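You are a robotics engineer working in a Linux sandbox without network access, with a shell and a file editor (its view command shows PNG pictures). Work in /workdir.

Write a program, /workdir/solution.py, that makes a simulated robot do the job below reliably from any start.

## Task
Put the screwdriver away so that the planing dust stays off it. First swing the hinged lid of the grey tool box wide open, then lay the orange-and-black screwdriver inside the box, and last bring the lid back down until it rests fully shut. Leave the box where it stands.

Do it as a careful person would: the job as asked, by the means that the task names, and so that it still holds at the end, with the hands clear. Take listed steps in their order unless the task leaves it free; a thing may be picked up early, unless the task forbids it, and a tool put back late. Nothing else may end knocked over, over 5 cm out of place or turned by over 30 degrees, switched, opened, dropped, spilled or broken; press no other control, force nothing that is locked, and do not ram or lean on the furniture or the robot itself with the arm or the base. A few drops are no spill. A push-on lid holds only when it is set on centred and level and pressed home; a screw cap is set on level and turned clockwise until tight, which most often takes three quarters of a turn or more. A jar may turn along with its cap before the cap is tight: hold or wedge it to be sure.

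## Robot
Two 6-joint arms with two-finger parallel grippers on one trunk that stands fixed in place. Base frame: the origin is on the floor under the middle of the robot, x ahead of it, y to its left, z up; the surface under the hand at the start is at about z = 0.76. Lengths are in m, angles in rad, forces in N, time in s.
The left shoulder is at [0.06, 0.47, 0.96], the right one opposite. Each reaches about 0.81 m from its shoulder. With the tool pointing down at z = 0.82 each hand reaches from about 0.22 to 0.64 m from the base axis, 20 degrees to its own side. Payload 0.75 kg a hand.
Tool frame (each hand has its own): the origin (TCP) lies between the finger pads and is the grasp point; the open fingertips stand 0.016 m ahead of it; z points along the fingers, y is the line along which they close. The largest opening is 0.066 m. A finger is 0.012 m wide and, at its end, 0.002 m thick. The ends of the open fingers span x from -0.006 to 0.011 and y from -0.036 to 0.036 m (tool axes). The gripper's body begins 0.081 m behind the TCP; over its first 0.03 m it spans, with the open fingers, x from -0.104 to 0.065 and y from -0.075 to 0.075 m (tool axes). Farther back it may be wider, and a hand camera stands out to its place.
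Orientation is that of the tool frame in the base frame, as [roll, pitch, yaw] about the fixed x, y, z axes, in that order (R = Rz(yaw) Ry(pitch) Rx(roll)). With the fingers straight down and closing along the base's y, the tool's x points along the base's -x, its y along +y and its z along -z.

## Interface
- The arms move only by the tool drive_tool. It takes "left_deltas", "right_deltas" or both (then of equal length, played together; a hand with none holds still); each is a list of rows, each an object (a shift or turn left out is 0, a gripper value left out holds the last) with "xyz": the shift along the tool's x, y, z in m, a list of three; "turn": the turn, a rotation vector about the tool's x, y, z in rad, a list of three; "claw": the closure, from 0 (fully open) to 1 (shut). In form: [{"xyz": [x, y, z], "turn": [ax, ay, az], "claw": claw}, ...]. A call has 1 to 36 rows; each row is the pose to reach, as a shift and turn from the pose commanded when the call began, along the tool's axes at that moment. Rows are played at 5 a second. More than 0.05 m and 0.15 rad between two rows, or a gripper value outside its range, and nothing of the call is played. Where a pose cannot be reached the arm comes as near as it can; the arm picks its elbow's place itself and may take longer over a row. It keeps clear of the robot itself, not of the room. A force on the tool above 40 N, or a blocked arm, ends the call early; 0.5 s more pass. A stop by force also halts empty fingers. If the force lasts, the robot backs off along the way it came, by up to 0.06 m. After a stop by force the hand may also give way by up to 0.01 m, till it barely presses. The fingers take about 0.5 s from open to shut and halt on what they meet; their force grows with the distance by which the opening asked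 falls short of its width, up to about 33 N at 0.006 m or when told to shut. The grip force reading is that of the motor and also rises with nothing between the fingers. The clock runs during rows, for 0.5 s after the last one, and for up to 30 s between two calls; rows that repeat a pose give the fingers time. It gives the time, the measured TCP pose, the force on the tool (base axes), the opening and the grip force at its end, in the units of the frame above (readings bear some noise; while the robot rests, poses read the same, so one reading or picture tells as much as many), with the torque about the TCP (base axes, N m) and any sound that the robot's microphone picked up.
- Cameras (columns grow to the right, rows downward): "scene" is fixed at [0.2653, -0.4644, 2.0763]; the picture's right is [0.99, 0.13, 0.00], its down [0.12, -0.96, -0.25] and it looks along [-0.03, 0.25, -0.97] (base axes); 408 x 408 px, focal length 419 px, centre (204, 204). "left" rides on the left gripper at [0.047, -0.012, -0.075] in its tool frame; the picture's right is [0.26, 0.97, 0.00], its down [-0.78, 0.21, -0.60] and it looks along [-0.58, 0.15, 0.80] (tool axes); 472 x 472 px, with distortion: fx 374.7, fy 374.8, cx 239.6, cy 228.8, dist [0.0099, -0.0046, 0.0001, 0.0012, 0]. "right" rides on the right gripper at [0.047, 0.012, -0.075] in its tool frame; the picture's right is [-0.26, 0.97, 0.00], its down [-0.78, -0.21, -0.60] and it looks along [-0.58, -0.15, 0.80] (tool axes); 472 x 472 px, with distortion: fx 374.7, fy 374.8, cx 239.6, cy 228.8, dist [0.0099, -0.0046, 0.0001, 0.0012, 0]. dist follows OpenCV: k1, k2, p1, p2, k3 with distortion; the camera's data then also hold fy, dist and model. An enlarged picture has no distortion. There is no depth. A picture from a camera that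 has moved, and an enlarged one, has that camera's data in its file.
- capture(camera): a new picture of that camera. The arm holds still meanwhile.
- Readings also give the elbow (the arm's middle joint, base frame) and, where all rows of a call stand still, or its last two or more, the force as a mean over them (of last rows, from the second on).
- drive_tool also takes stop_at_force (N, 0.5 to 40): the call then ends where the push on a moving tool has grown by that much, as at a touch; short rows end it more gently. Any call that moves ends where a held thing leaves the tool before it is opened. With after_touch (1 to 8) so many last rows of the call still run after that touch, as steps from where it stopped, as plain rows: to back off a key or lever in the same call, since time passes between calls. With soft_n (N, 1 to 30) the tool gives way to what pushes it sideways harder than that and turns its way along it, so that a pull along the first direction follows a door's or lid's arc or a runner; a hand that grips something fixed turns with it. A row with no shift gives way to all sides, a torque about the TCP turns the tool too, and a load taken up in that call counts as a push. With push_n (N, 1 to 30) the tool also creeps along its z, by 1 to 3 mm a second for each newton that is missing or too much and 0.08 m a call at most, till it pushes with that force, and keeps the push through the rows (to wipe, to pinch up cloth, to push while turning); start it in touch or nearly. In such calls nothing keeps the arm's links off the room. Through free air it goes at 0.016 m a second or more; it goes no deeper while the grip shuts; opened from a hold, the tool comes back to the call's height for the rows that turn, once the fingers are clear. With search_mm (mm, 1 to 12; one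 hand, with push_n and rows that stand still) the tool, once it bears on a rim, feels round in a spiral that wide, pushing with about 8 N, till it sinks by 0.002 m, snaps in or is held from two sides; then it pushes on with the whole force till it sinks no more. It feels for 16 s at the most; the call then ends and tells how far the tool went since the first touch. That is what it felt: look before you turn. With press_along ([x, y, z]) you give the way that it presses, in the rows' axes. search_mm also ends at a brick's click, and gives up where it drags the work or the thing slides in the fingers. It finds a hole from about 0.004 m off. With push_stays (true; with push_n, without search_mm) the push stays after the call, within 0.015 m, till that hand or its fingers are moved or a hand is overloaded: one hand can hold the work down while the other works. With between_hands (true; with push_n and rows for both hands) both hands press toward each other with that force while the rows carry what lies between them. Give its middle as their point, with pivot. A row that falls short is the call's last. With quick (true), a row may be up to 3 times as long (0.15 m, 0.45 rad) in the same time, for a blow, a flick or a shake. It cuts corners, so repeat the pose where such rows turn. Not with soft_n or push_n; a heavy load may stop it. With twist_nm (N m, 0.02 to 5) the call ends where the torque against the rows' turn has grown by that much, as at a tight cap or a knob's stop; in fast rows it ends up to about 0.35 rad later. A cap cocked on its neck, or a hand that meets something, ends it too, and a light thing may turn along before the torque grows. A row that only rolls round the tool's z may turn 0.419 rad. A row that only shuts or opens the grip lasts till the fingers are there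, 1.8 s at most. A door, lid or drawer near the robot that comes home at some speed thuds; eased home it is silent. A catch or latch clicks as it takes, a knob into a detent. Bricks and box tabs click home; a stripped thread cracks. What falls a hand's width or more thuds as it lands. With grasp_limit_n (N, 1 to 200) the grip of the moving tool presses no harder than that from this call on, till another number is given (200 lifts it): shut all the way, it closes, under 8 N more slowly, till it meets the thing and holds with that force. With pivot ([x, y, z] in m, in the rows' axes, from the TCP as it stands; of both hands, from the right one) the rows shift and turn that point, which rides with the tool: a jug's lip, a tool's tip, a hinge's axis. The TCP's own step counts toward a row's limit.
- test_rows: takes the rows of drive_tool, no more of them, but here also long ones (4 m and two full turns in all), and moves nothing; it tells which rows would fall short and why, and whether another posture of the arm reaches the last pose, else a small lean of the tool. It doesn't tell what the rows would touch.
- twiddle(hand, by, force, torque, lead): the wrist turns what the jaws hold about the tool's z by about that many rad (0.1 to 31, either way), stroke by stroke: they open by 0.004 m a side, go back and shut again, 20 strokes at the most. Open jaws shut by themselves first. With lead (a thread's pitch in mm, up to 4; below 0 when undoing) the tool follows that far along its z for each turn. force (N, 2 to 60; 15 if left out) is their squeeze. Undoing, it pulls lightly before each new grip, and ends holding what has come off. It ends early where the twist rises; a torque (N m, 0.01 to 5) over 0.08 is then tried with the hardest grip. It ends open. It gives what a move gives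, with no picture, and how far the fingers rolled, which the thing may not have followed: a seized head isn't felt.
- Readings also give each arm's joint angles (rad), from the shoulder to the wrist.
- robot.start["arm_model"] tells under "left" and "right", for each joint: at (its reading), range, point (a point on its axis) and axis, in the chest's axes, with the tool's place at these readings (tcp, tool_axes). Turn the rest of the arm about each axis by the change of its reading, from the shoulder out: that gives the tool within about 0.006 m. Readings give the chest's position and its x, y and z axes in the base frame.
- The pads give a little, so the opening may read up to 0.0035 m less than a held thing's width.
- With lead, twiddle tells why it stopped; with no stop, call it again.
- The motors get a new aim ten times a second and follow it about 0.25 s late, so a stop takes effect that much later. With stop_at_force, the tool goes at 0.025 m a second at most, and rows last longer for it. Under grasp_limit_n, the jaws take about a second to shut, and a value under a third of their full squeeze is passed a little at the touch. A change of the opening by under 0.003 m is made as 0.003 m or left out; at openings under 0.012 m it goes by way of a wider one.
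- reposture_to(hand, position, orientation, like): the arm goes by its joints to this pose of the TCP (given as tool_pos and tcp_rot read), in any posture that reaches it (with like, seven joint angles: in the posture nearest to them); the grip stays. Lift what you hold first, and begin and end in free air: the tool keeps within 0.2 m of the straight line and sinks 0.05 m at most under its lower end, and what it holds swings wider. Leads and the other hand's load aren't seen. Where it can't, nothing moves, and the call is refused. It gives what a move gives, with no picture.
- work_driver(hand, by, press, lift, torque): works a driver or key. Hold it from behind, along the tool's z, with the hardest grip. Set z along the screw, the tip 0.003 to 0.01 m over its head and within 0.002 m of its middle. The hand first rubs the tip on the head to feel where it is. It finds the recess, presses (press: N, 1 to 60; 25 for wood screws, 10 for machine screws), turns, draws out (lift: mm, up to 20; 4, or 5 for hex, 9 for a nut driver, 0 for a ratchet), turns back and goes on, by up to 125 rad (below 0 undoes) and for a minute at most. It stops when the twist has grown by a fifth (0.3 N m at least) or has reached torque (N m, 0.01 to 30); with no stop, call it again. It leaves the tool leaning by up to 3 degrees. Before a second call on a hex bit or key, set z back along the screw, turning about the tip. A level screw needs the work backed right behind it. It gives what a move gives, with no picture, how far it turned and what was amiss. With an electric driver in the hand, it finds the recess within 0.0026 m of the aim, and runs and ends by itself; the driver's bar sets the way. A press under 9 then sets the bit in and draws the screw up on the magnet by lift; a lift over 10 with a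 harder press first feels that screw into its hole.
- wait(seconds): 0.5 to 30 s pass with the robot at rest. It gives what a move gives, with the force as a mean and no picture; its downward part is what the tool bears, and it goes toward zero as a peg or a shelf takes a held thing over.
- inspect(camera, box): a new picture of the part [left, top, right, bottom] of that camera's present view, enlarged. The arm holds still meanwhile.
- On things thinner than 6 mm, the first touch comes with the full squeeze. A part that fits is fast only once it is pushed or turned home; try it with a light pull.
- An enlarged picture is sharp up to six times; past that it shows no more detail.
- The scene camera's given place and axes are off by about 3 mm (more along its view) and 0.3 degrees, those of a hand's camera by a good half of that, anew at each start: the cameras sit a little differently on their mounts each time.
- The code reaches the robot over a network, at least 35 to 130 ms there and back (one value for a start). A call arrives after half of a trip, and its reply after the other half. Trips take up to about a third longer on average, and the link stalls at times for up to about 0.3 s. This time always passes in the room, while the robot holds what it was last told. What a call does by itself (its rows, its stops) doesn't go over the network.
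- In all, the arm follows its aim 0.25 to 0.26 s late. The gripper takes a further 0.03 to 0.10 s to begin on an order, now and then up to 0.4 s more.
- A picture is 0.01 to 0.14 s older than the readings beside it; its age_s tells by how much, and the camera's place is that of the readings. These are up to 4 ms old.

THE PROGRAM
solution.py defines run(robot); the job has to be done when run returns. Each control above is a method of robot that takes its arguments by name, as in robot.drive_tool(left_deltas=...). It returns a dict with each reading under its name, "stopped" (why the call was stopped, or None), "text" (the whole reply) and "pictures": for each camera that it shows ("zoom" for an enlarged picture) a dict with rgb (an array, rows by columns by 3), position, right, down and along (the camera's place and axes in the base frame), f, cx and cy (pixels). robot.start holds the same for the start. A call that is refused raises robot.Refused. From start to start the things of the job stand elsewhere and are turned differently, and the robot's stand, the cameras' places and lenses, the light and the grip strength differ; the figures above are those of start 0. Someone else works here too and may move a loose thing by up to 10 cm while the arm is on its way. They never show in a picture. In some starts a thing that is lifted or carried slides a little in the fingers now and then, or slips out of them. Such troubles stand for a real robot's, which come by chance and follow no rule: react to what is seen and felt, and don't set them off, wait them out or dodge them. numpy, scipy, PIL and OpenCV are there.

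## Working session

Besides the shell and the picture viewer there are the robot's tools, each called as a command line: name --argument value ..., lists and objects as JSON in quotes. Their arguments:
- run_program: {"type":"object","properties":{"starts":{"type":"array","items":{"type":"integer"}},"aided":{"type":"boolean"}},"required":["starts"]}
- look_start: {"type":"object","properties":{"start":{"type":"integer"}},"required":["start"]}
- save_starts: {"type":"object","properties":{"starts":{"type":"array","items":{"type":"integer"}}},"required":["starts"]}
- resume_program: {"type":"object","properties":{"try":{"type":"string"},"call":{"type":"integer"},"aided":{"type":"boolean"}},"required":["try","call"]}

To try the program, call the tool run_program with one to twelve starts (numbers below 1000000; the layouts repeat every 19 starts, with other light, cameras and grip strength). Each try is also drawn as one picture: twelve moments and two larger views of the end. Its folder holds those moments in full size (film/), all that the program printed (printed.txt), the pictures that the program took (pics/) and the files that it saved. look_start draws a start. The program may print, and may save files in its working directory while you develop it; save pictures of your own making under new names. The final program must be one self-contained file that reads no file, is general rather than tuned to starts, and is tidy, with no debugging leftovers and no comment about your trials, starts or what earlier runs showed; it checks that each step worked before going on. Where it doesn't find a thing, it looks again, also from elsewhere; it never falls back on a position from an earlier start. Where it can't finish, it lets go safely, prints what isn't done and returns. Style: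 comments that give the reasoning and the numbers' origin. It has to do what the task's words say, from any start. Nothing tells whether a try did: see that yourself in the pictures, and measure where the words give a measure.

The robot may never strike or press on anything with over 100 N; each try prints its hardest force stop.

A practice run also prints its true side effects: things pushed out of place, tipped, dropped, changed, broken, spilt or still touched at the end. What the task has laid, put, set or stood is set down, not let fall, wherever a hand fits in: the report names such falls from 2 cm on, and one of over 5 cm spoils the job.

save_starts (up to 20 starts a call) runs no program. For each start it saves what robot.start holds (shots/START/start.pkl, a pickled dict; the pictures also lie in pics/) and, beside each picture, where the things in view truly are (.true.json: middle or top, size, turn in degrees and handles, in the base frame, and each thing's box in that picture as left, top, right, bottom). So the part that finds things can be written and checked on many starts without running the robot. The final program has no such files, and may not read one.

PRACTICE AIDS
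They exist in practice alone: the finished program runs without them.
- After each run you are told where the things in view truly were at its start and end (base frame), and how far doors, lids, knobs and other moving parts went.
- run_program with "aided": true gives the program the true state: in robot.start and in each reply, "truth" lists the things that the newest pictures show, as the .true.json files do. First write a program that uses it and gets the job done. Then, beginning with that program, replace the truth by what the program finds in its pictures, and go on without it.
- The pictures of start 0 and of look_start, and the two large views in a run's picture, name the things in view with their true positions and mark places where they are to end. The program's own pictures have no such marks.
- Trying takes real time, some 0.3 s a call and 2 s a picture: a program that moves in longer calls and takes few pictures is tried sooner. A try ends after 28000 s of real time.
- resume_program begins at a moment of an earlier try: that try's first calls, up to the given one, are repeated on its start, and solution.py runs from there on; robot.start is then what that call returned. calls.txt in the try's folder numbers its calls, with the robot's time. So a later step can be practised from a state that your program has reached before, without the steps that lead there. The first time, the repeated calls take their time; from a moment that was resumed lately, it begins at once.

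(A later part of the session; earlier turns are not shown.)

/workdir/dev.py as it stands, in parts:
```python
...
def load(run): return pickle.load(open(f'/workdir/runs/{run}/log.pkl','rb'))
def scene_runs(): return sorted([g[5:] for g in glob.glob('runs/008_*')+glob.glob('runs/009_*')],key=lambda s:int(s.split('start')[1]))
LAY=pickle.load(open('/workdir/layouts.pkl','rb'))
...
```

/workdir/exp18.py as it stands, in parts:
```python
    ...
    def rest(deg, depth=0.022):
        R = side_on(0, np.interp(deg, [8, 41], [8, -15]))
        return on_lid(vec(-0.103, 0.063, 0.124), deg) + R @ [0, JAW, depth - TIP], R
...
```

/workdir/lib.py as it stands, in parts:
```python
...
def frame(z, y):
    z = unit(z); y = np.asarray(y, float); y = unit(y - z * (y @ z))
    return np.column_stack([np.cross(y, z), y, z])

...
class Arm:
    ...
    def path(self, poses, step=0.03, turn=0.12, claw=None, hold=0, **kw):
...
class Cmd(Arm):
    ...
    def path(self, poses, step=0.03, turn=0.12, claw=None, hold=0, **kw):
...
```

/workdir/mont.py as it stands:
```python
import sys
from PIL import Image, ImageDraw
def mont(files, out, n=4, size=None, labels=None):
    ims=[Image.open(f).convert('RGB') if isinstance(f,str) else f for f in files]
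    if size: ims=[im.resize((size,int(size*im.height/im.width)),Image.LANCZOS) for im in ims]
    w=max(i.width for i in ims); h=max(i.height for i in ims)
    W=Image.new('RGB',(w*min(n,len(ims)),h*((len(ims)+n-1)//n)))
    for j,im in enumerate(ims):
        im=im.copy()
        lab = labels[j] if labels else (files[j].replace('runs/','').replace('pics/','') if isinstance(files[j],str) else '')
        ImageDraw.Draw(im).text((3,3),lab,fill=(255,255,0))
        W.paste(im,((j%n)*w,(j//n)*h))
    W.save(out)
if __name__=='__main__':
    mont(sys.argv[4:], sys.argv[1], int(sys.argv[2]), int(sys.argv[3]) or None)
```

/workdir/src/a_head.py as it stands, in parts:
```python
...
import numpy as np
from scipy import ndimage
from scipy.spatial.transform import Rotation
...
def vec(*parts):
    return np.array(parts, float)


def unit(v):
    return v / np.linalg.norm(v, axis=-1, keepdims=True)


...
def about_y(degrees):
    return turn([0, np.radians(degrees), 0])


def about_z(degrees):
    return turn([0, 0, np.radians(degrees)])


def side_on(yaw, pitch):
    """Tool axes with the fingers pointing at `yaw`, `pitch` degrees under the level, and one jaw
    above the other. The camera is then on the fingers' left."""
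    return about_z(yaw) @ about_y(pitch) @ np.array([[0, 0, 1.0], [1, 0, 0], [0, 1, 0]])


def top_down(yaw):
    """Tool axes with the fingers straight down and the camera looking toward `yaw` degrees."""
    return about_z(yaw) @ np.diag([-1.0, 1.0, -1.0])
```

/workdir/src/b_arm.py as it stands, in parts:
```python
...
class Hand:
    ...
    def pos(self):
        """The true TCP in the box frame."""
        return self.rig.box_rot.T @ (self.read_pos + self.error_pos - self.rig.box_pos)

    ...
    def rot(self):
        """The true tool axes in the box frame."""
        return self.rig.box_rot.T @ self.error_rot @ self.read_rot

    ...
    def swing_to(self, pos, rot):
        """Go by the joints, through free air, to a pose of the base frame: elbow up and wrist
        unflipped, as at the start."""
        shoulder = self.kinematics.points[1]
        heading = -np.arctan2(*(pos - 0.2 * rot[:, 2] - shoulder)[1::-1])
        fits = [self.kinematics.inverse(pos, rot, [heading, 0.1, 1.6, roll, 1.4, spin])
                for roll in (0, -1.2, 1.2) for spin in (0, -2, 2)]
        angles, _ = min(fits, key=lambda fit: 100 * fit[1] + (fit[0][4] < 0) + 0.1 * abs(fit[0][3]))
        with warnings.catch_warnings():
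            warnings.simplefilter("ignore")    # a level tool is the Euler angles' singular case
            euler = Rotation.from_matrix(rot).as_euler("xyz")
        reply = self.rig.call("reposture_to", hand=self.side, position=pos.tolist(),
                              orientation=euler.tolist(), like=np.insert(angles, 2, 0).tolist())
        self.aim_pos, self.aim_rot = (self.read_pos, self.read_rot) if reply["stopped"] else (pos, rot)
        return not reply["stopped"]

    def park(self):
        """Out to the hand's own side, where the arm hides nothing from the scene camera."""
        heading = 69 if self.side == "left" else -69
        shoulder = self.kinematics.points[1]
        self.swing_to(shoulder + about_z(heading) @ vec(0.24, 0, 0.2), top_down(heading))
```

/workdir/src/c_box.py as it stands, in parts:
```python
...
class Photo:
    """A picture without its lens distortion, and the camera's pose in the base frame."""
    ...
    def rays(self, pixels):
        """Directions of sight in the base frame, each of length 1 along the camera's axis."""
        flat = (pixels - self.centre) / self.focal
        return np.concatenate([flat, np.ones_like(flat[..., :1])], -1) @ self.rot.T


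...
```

View /workdir/view/a.png

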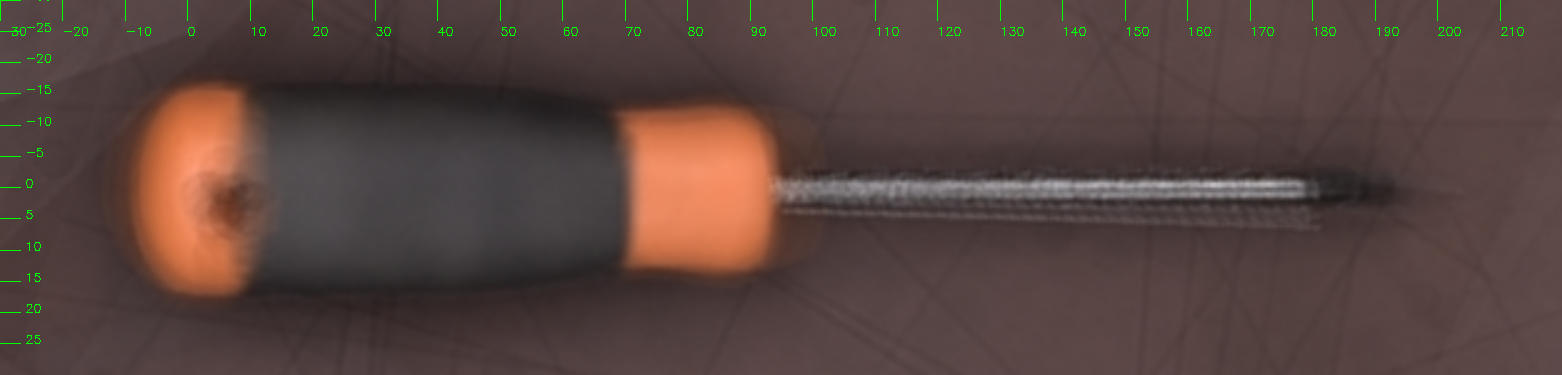

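```bash
cd /workdir && cat > src/d_driver.py <<'E'
# ---------------------------------------------------------------- seeing the screwdriver

# The handle's two orange parts as (place along the axis, radius), measured from pictures. Places
# count from the middle of the black grip toward the tip.
BUTT = [(-0.045, 0.002), (-0.0437, 0.008), (-0.0405, 0.0132), (-0.035, 0.0162), (-0.026, 0.0165)]
COLLAR = [(0.034, 0.0125), (0.050, 0.013), (0.055, 0.0108), (0.058, 0.005)]
AXIS_Z = 0.015       # of the lying handle above what it lies on
ORANGE_SPAN = 0.082    # between the middles of butt and collar
COMPASS = np.array([[np.cos(a), np.sin(a)] for a in np.arange(16) * np.pi / 8])


def lathe(profile):
    """Points and normals of the surface that a profile sweeps about the x axis."""
    place, radius = np.array(profile).T
    ring = np.array([[0, np.cos(a), np.sin(a)] for a in np.arange(48) * np.pi / 24])
    slope = np.stack([-np.gradient(radius), np.gradient(place)], 1)
    points = place[:, None, None] * vec(1, 0, 0) + radius[:, None, None] * ring
    normals = unit(slope[:, :1, None] * vec(1, 0, 0) + slope[:, 1:, None] * ring)
    return points.reshape(-1, 3), normals.reshape(-1, 3)


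ORANGE_PARTS = lathe(BUTT), lathe(COLLAR)


def orange_pairs(photo, level, slack):
    """Pairs of orange patches that have about the size and spacing of butt and collar if they lie
    at this height. Each patch is given as its pixels and its middle in the base frame."""
    red, green, blue = np.moveaxis(cv2.GaussianBlur(np.float32(photo.rgb), (0, 0), 0.7) + 8, 2, 0)
    # The logarithm of red over blue is about 1.0 on the handle and 0.2 on the brown table; the
    # picture's median takes out the camera's colour cast. Sunlit wood is yellower than the handle.
    hue = np.log(red / blue)
    labels, _ = ndimage.label((hue > np.clip(np.median(hue), 0, 0.3) + 0.42) & (green < 0.7 * red))
    patches = []
    for label, window in enumerate(ndimage.find_objects(labels), 1):
        # The handle tints the wood beside it, but faintly.
        glow = (red - blue)[window] * (labels[window] == label)
        parts, _ = ndimage.label(glow > 0.42 * np.percentile(glow[glow > 0], 90))
        pixels = np.argwhere(parts == np.bincount(parts.ravel())[1:].argmax() + 1)
        pixels = (pixels + [window[0].start, window[1].start])[:, ::-1]
        ray = photo.rays(pixels.mean(0))
        depth = (level - photo.pos[2]) / ray[2]
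        area = len(pixels) * (depth / photo.focal[0]) ** 2    # about 500 mm2 for either part
        if depth > 0 and 1.2e-4 < area < 16e-4:
            patches.append((pixels, photo.pos + depth * ray))
    return [(one, other) for one in patches for other in patches
            if abs(np.linalg.norm(one[1] - other[1]) / ORANGE_SPAN - 1) < slack]


def fit_screwdriver(photo, level, doubt):
    """The middle of the grip and the handle's axes (x toward the tip) in the base frame, or None.
    The outlines of butt and collar are fitted to the orange patches, taken both ways round. The
    axis is believed to lie at the height `level`, give or take `doubt`; the size tells the rest."""
    fits = []
    for patches in orange_pairs(photo, level, 0.15 + 12 * doubt):
        butt, collar = patches[0][1], patches[1][1]
        scale = np.linalg.norm(butt - photo.pos) / photo.focal[0]    # m a pixel
        reaches = [pixels @ COMPASS.T for pixels, _ in patches]
        # Where the picture's border cuts a patch, its outline says nothing.
        whole = np.concatenate([np.abs(pixels[reach.argmax(0)] - photo.centre).max(1) < photo.centre.min() - 6
                                for (pixels, _), reach in zip(patches, reaches)])
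        outline = np.concatenate([reach.max(0) + 0.4 for reach in reaches])

        def misses(pose):
            axes, drawn = about_z(pose[3]) @ about_y(pose[4]), []
            for points, normals in ORANGE_PARTS:
                sight = pose[:3] + points @ axes.T - photo.pos
                facing = np.sum(sight * (normals @ axes.T), 1) < 0
                drawn.append((photo.pixels(sight[facing] @ photo.rot) @ COMPASS.T).max(0))
            # In mm. Lying on its tip, the handle slopes by some degrees.
            return np.r_[((np.concatenate(drawn) - outline) * scale * 1000)[whole],
                         (pose[2] - level) / doubt, pose[4] / 3]

        guess = np.r_[0.56 * butt + 0.44 * collar, heading(collar - butt), 0]
        fit = optimize.least_squares(misses, guess, loss="soft_l1", x_scale=[0.003] * 3 + [3, 3], max_nfev=30)
        if whole.sum() >= 20:
            fits.append((np.mean(np.abs(fit.fun)), fit.x))
    miss, pose = min(fits, key=lambda fit: fit[0], default=(np.inf, None))
    return (pose[:3], about_z(pose[3])) if miss < 1.6 else None


E
sed -i 's/^from scipy import ndimage$/from scipy import ndimage, optimize/' src/a_head.py
python3 - <<'E'
s=open('/workdir/src/a_head.py').read()
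s=s.replace('''def side_on(yaw, pitch):''','''def heading(v):
    return np.degrees(np.arctan2(v[1], v[0]))


def side_on(yaw, pitch):''')
open('/workdir/src/a_head.py','w').write(s)
s=open('/workdir/src/b_arm.py').read()
s=s.replace("heading = -np.arctan2(*(pos - 0.2 * rot[:, 2] - shoulder)[1::-1])","slew = np.radians(heading(pos - 0.2 * rot[:, 2] - shoulder)) * self.kinematics.axes[0, 2]").replace("[heading, 0.1, 1.6, roll, 1.4, spin]","[slew, 0.1, 1.6, roll, 1.4, spin]")
s=s.replace('heading = 69 if','yaw = 69 if').replace('about_z(heading) @ vec(0.24, 0, 0.2), top_down(heading)','about_z(yaw) @ vec(0.24, 0, 0.2), top_down(yaw)')
open('/workdir/src/b_arm.py','w').write(s)
E
cat > /tmp/t.py <<'E'
import sys; sys.path.insert(0,'/workdir')
import dev
from dev import *
s=pickle.load(open('shots/0/start.pkl','rb')); print(s['arm_model']['left']['axis'][0], s['arm_model']['right']['axis'][0])
_ls=optimize.least_squares; F=[]
def ls(*a,**k): r=_ls(*a,**k); F.append(np.mean(np.abs(r.fun))); return r
dev.optimize.least_squares=ls
for k,run in enumerate(scene_runs()):
    L=load(run); s=LAY[k][2]; h=np.array(s['handles'][0]); yaw=heading(np.array(s['centre'])-h); out=[]
    for cam in ('scene','zoom'):
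        pic=[e[2]['pictures'][cam] for e in L if cam in e[2].get('pictures',{})][-1]; ph=Photo(pic); F.clear(); t=time.time()
        r=fit_screwdriver(ph,.775,.004)
        out+=[cam,np.sort(F)[:4].round(2),len(F)]+([((r[0]-h)*1000).round(0),round((heading(r[1][:,0])-yaw+180)%360-180)] if r else [None])+[round(time.time()-t,1)]
    print(k,*out)
E
python3 /tmp/t.py
```

```text
[0.0, 0.0, -1.0] [0.0, 0.0, 1.0]
0 scene [1.43 2.13] 2 [-3. -3. 29.] 0 0.0 zoom [0. 0.] 2 None 0.0
1 scene [1.08 1.78] 2 [1. 1. 7.] 0 0.0 zoom [0. 0.] 2 None 0.0
2 scene [2.04 2.68] 2 None 0.0 zoom [0. 0.] 2 None 0.0
3 scene [1.21 1.91 6.71 6.97] 4 [-1.  4.  2.] -2 0.1 zoom [0. 0.] 2 None 0.0
4 scene [1.08 2.04] 2 [-13.  -1.   8.] -1 0.0 zoom [0. 0.] 2 None 0.0
5 scene [1.83 2.63] 2 None 0.0 zoom [0. 0.] 2 None 0.0
6 scene [1.17 1.53 1.81 3.95] 6 [-3.  7.  7.] -1 0.1 zoom [0. 0.] 2 None 0.0
7 scene [1.54 2.19 3.75 3.78] 4 [-6. -1. 19.] -6 0.1 zoom [0. 0.] 2 None 0.0
8 scene [1.16 1.86] 2 [-2.  2.  2.] 1 0.0 zoom [0. 0.] 2 None 0.0
9 scene [1.11 1.71] 2 [-3.  8.  5.] -2 0.0 zoom [0. 0.] 2 None 0.0
10 scene [1.54 2.44] 2 [-8.  9.  8.] -1 0.0 zoom [0. 0.] 2 None 0.0
11 scene [1.26 2.39 8.15 9.  ] 4 [ 1. -3. 24.] 0 0.1 zoom [0. 0.] 2 None 0.0
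12 scene [1.11 1.91] 2 [-3. -1.  7.] 0 0.0 zoom [0. 0.] 2 None 0.0
13 scene [1.21 2.09] 2 [-2.  3. 21.] 2 0.0 zoom [0. 0.] 2 None 0.0
14 scene [1.22 2.38] 2 [-4.  1. 32.] 0 0.0 zoom [0. 0.] 2 None 0.0
15 scene [1.13 1.85 5.51 6.14] 4 [-4.  2. 36.] 1 0.1 zoom [0. 0.] 2 None 0.0
16 scene [1.27 2.44] 2 [-5.  1.  7.] -1 0.0 zoom [0. 0.] 2 None 0.0
17 scene [1.24 2.  ] 2 [-8.  7. 10.] -1 0.0 zoom [0. 0.] 2 None 0.0
18 scene [1.07 2.12] 2 [-16.  11.  19.] -2 0.0 zoom [0. 0.] 2 None 0.0
```

```bash
cd /workdir && python3 - <<'E'
s=open('/workdir/src/d_driver.py').read()
s=s.replace('''        whole = np.concatenate([np.abs(pixels[reach.argmax(0)] - photo.centre).max(1) < photo.centre.min() - 6
                                for (pixels, _), reach in zip(patches, reaches)])
''','''        ends = np.concatenate([pixels[reach.argmax(0)] for (pixels, _), reach in zip(patches, reaches)])
        whole = (ends.min(1) > 3) & np.all(ends < np.subtract(photo.rgb.shape[1::-1], 4), 1)
''')
open('/workdir/src/d_driver.py','w').write(s)
E
cat > /tmp/t.py <<'E'
import sys; sys.path.insert(0,'/workdir')
import dev
from dev import *
_ls=optimize.least_squares; F=[]
def ls(*a,**k): r=_ls(*a,**k); F.append(r); return r
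dev.optimize.least_squares=ls; RES=[]; ims=[]
for k,run in enumerate(scene_runs()):
    L=load(run); s=LAY[k][2]; h=np.array(s['handles'][0]); yaw=heading(np.array(s['centre'])-h); out=[]
    for cam in ('zoom',):
        pic=[e[2]['pictures'][cam] for e in L if cam in e[2].get('pictures',{})][-1]; ph=Photo(pic); F.clear(); t=time.time()
        r=fit_screwdriver(ph,.775,.001)
        out+=[cam,np.sort([np.abs(f.fun).mean() for f in F])[:4].round(2),len(F)]+([((r[0]-h)*1000).round(0),round((heading(r[1][:,0])-yaw+180)%360-180)] if r else [None])+[round(time.time()-t,1)]
        f=min(F,key=lambda f:np.abs(f.fun).mean()); im=(255*(ph.rgb/255.)**.7).astype('uint8')
        for px,_ in orange_pairs(ph,.775,.2)[0]:
            m=np.zeros(im.shape[:2],bool); m[px[:,1],px[:,0]]=1; im[m&~ndimage.binary_erosion(m)]=(0,255,0)
        c=ph.pixels((f.x[:3]-ph.pos)@ph.rot).astype(int); ims.append(Image.fromarray(im).crop((c[0]-100,c[1]-100,c[0]+100,c[1]+100)))
        a=np.arctan2(*(ph.pixels((f.x[:3]+about_z(f.x[3])[:,0]*.01-ph.pos)@ph.rot)-ph.pixels((f.x[:3]-ph.pos)@ph.rot))[::-1]); j=int(round(a/(np.pi/8)))
        if len(f.fun)==34: RES.append(np.r_[np.roll(f.fun[:16],-j),np.roll(f.fun[16:32],-j)])
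    print(k,*out,f.x[4].round(1))
print(np.median(RES,0).reshape(2,16).round(1)); print(np.std(RES,0).reshape(2,16).round(1))
mont(ims,'view/a.png',5,320,labels=[str(i) for i in range(19)])
E
python3 /tmp/t.py
```

```text
0 zoom [0.9  2.07] 2 [ 1. -4.  0.] -1 0.0 1.1
1 zoom [0.76 1.9 ] 2 [ 1.  1. -0.] 0 0.0 -1.7
2 zoom [0.69 1.71] 2 [-5. -2. -0.] 0 0.0 -3.8
3 zoom [0.67 1.57] 2 [-0.  4. -0.] -1 0.0 -2.8
4 zoom [0.6  1.81] 2 [-11.  -2.   0.] -1 0.0 -1.9
5 zoom [1.39 2.46] 2 [12. -2.  0.] -1 0.0 7.6
6 zoom [0.57 1.64] 2 [-1.  5. -0.] -1 0.0 -1.5
7 zoom [0.84 2.16] 2 [ 0. -6.  0.] -4 0.0 -2.4
8 zoom [0.59 1.66] 2 [-2.  2. -0.] 1 0.0 -2.5
9 zoom [0.56 1.58] 2 [-1.  7.  0.] -2 0.0 -3.0
10 zoom [1.17 2.2 ] 2 [-6.  9.  0.] 0 0.0 6.5
11 zoom [1.05 2.2 ] 2 [ 0. -8.  0.] -1 0.0 1.1
12 zoom [0.66 1.68] 2 [-2. -2.  0.] 0 0.0 -4.0
13 zoom [0.89 2.07] 2 [ 5. -0.  0.] 1 0.0 0.1
14 zoom [1.09 2.24] 2 [-1. -4.  0.] 0 0.0 2.8
15 zoom [0.53 1.62] 2 [ 2. -3.  0.] 1 0.0 -4.2
16 zoom [1.18 2.28] 2 [-4. -0.  0.] 0 0.0 7.1
17 zoom [0.94 2.11] 2 [-5.  3.  0.] -2 0.0 1.4
18 zoom [0.76 2.04] 2 [-8.  6.  0.] -3 0.0 -0.8
[[ 0.6  1.   1.7  1.2  0.3 -0.5  0.3  0.5  0.6  0.1  0.1 -0.2  0.5  1.5  2.5  2.1]
 [ 0.1 -0.6 -0.1 -0.5  0.2  0.6  0.4 -0.2 -0.2  0.8  0.9  0.7 -0.2 -1.1 -1.  -0.4]]
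[[1.5 1.3 0.8 0.5 0.5 0.4 0.4 0.6 0.6 0.4 0.3 0.4 0.6 0.8 1.1 1.4]
 [0.8 1.  0.8 0.6 0.4 0.5 0.6 0.7 0.7 0.8 0.7 0.5 0.4 0.6 0.9 1. ]]
```

View /workdir/view/a.png

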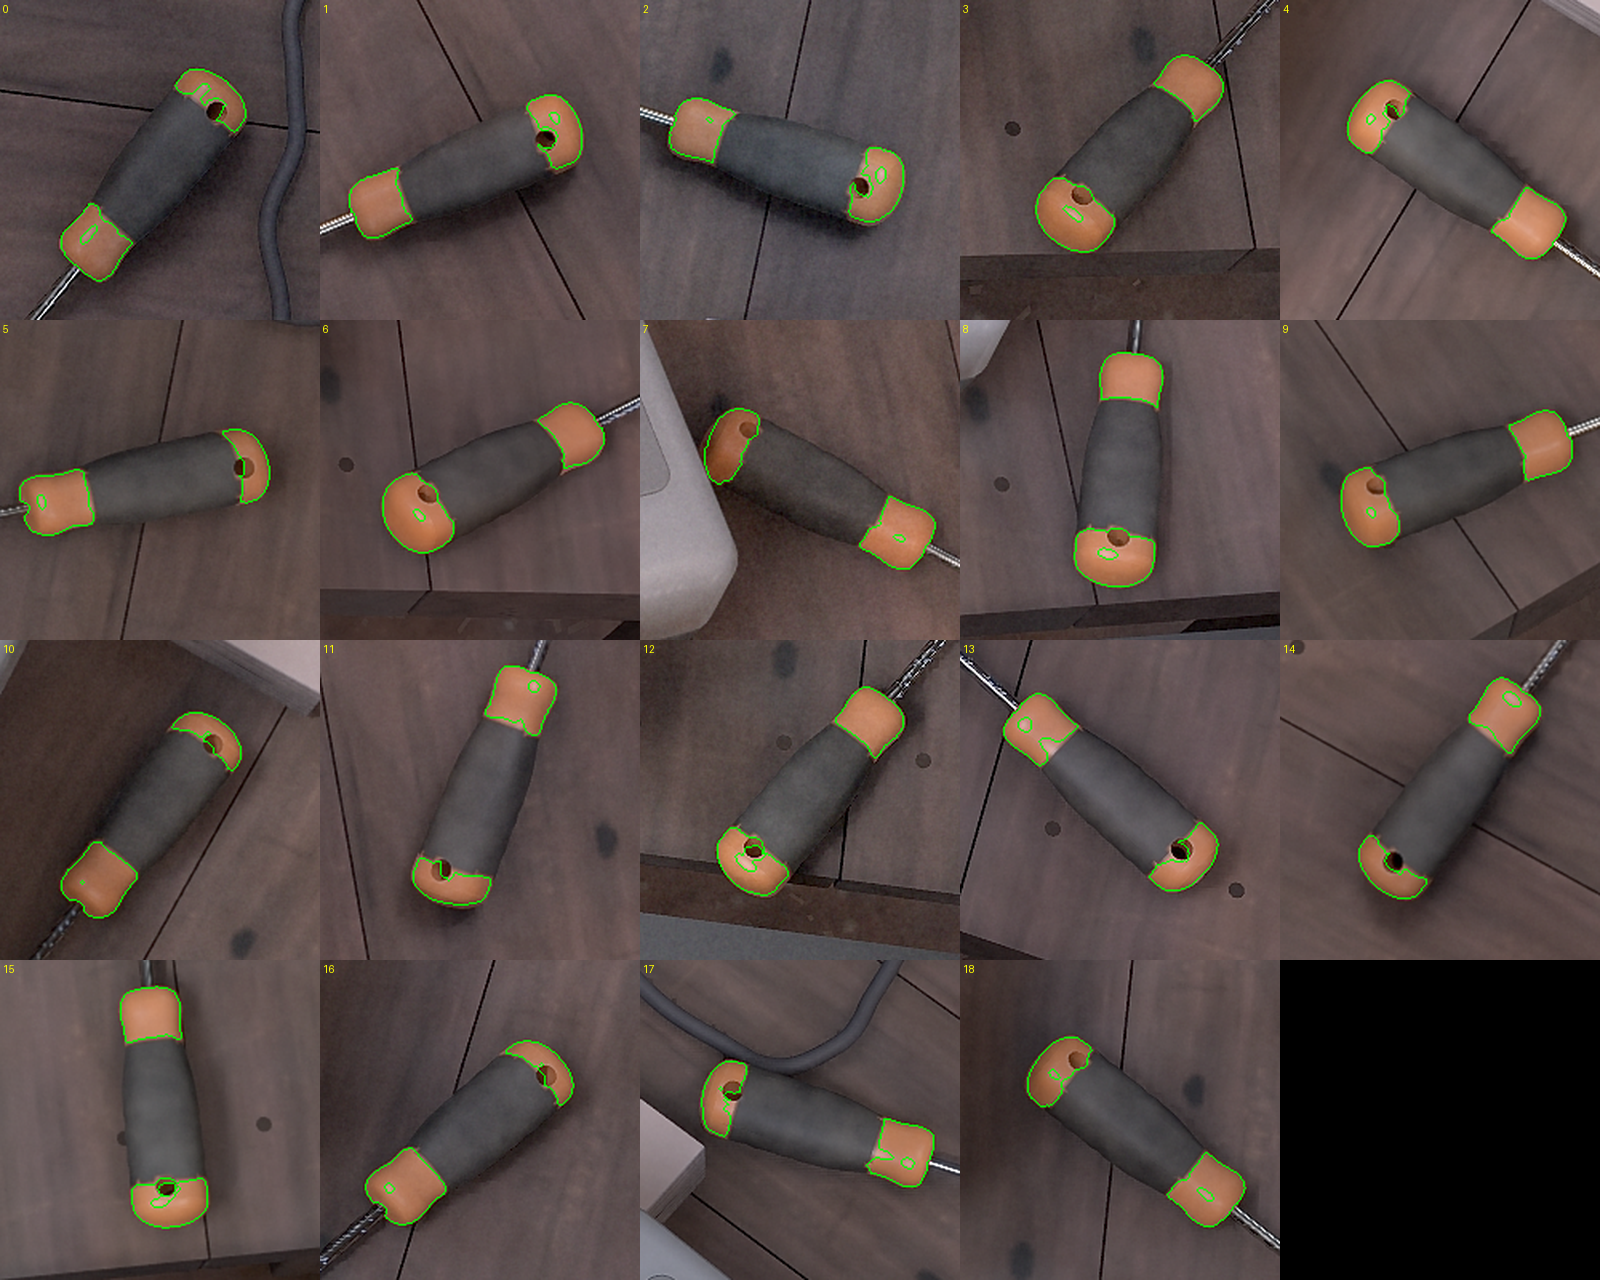

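```bash
cd /workdir && cat > /tmp/t.py <<'E'
import sys; sys.path.insert(0,'/workdir')
import dev
from dev import *
_ls=optimize.least_squares; F=[]
def ls(fun,*a,**k): r=_ls(fun,*a,**k); F.append(r); return r
dev.optimize.least_squares=ls
PH=[]
for k,run in enumerate(scene_runs()):
    L=load(run); ph=Photo([e[2]['pictures']['zoom'] for e in L if 'zoom' in e[2].get('pictures',{})][-1]); F.clear(); fit_screwdriver(ph,.775,.001)
    j=int(np.argmin([np.abs(f.fun).mean() for f in F])); pa=orange_pairs(ph,.775,.162)[j]
    if k!=7: PH.append((ph,np.concatenate([(p@COMPASS.T).max(0)+.4 for p,_ in pa]),F[j].x))
def prof(p):
    B=[(-.045,.002),(-.045+p[0],.008),(-.045+p[1],.0132),(-.045+p[2],p[3]),(-.045+p[4],p[5])]
    C=[(p[6],p[7]),(p[8],p[9]),(p[10],.0108),(p[11],.005)]
    return B,C
p0=np.array([.0013,.0045,.01,.0162,.019,.0165,.034,.0125,.05,.013,.055,.058])
def res(z):
    parts=[lathe(q) for q in prof(z[:12])]; out=[(z[:12]-p0)/.002]
    for (ph,ol,x),y in zip(PH,z[12:].reshape(-1,3)):
        pos=np.r_[y[:2],.775]; axes=about_z(y[2]*1000); d=[]
        for P,N in parts:
            s=pos+P@axes.T-ph.pos; f=np.sum(s*(N@axes.T),1)<0; d.append((ph.pixels(s[f]@ph.rot)@COMPASS.T).max(0))
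        out.append((np.concatenate(d)-ol)*np.linalg.norm(pos-ph.pos)/ph.focal[0]*1000)
    return np.concatenate(out)
z0=np.r_[p0,np.concatenate([np.r_[x[:2],x[3]/1000] for _,_,x in PH])]
r=_ls(res,z0,loss='soft_l1',x_scale=.001,diff_step=None,max_nfev=25)
print(np.abs(res(z0)).mean(),np.abs(r.fun).mean(),np.abs(r.fun[12:]).reshape(-1,32).mean(1).round(2)); print([np.round(q,4).tolist() for q in prof(r.x[:12])])
E
python3 /tmp/t.py
```

```text
0.9818571872531112 0.5950816348590834 [0.46 0.54 0.45 0.8  0.44 1.11 0.86 0.63 0.59 0.77 0.52 0.36 0.29 0.49 0.38 1.05 0.5  0.57]
[[[-0.045, 0.002], [-0.0439, 0.008], [-0.0412, 0.0132], [-0.0369, 0.0161], [-0.0282, 0.0157]], [[0.0343, 0.0119], [0.0509, 0.0133], [0.0557, 0.0108], [0.0581, 0.005]]]
```

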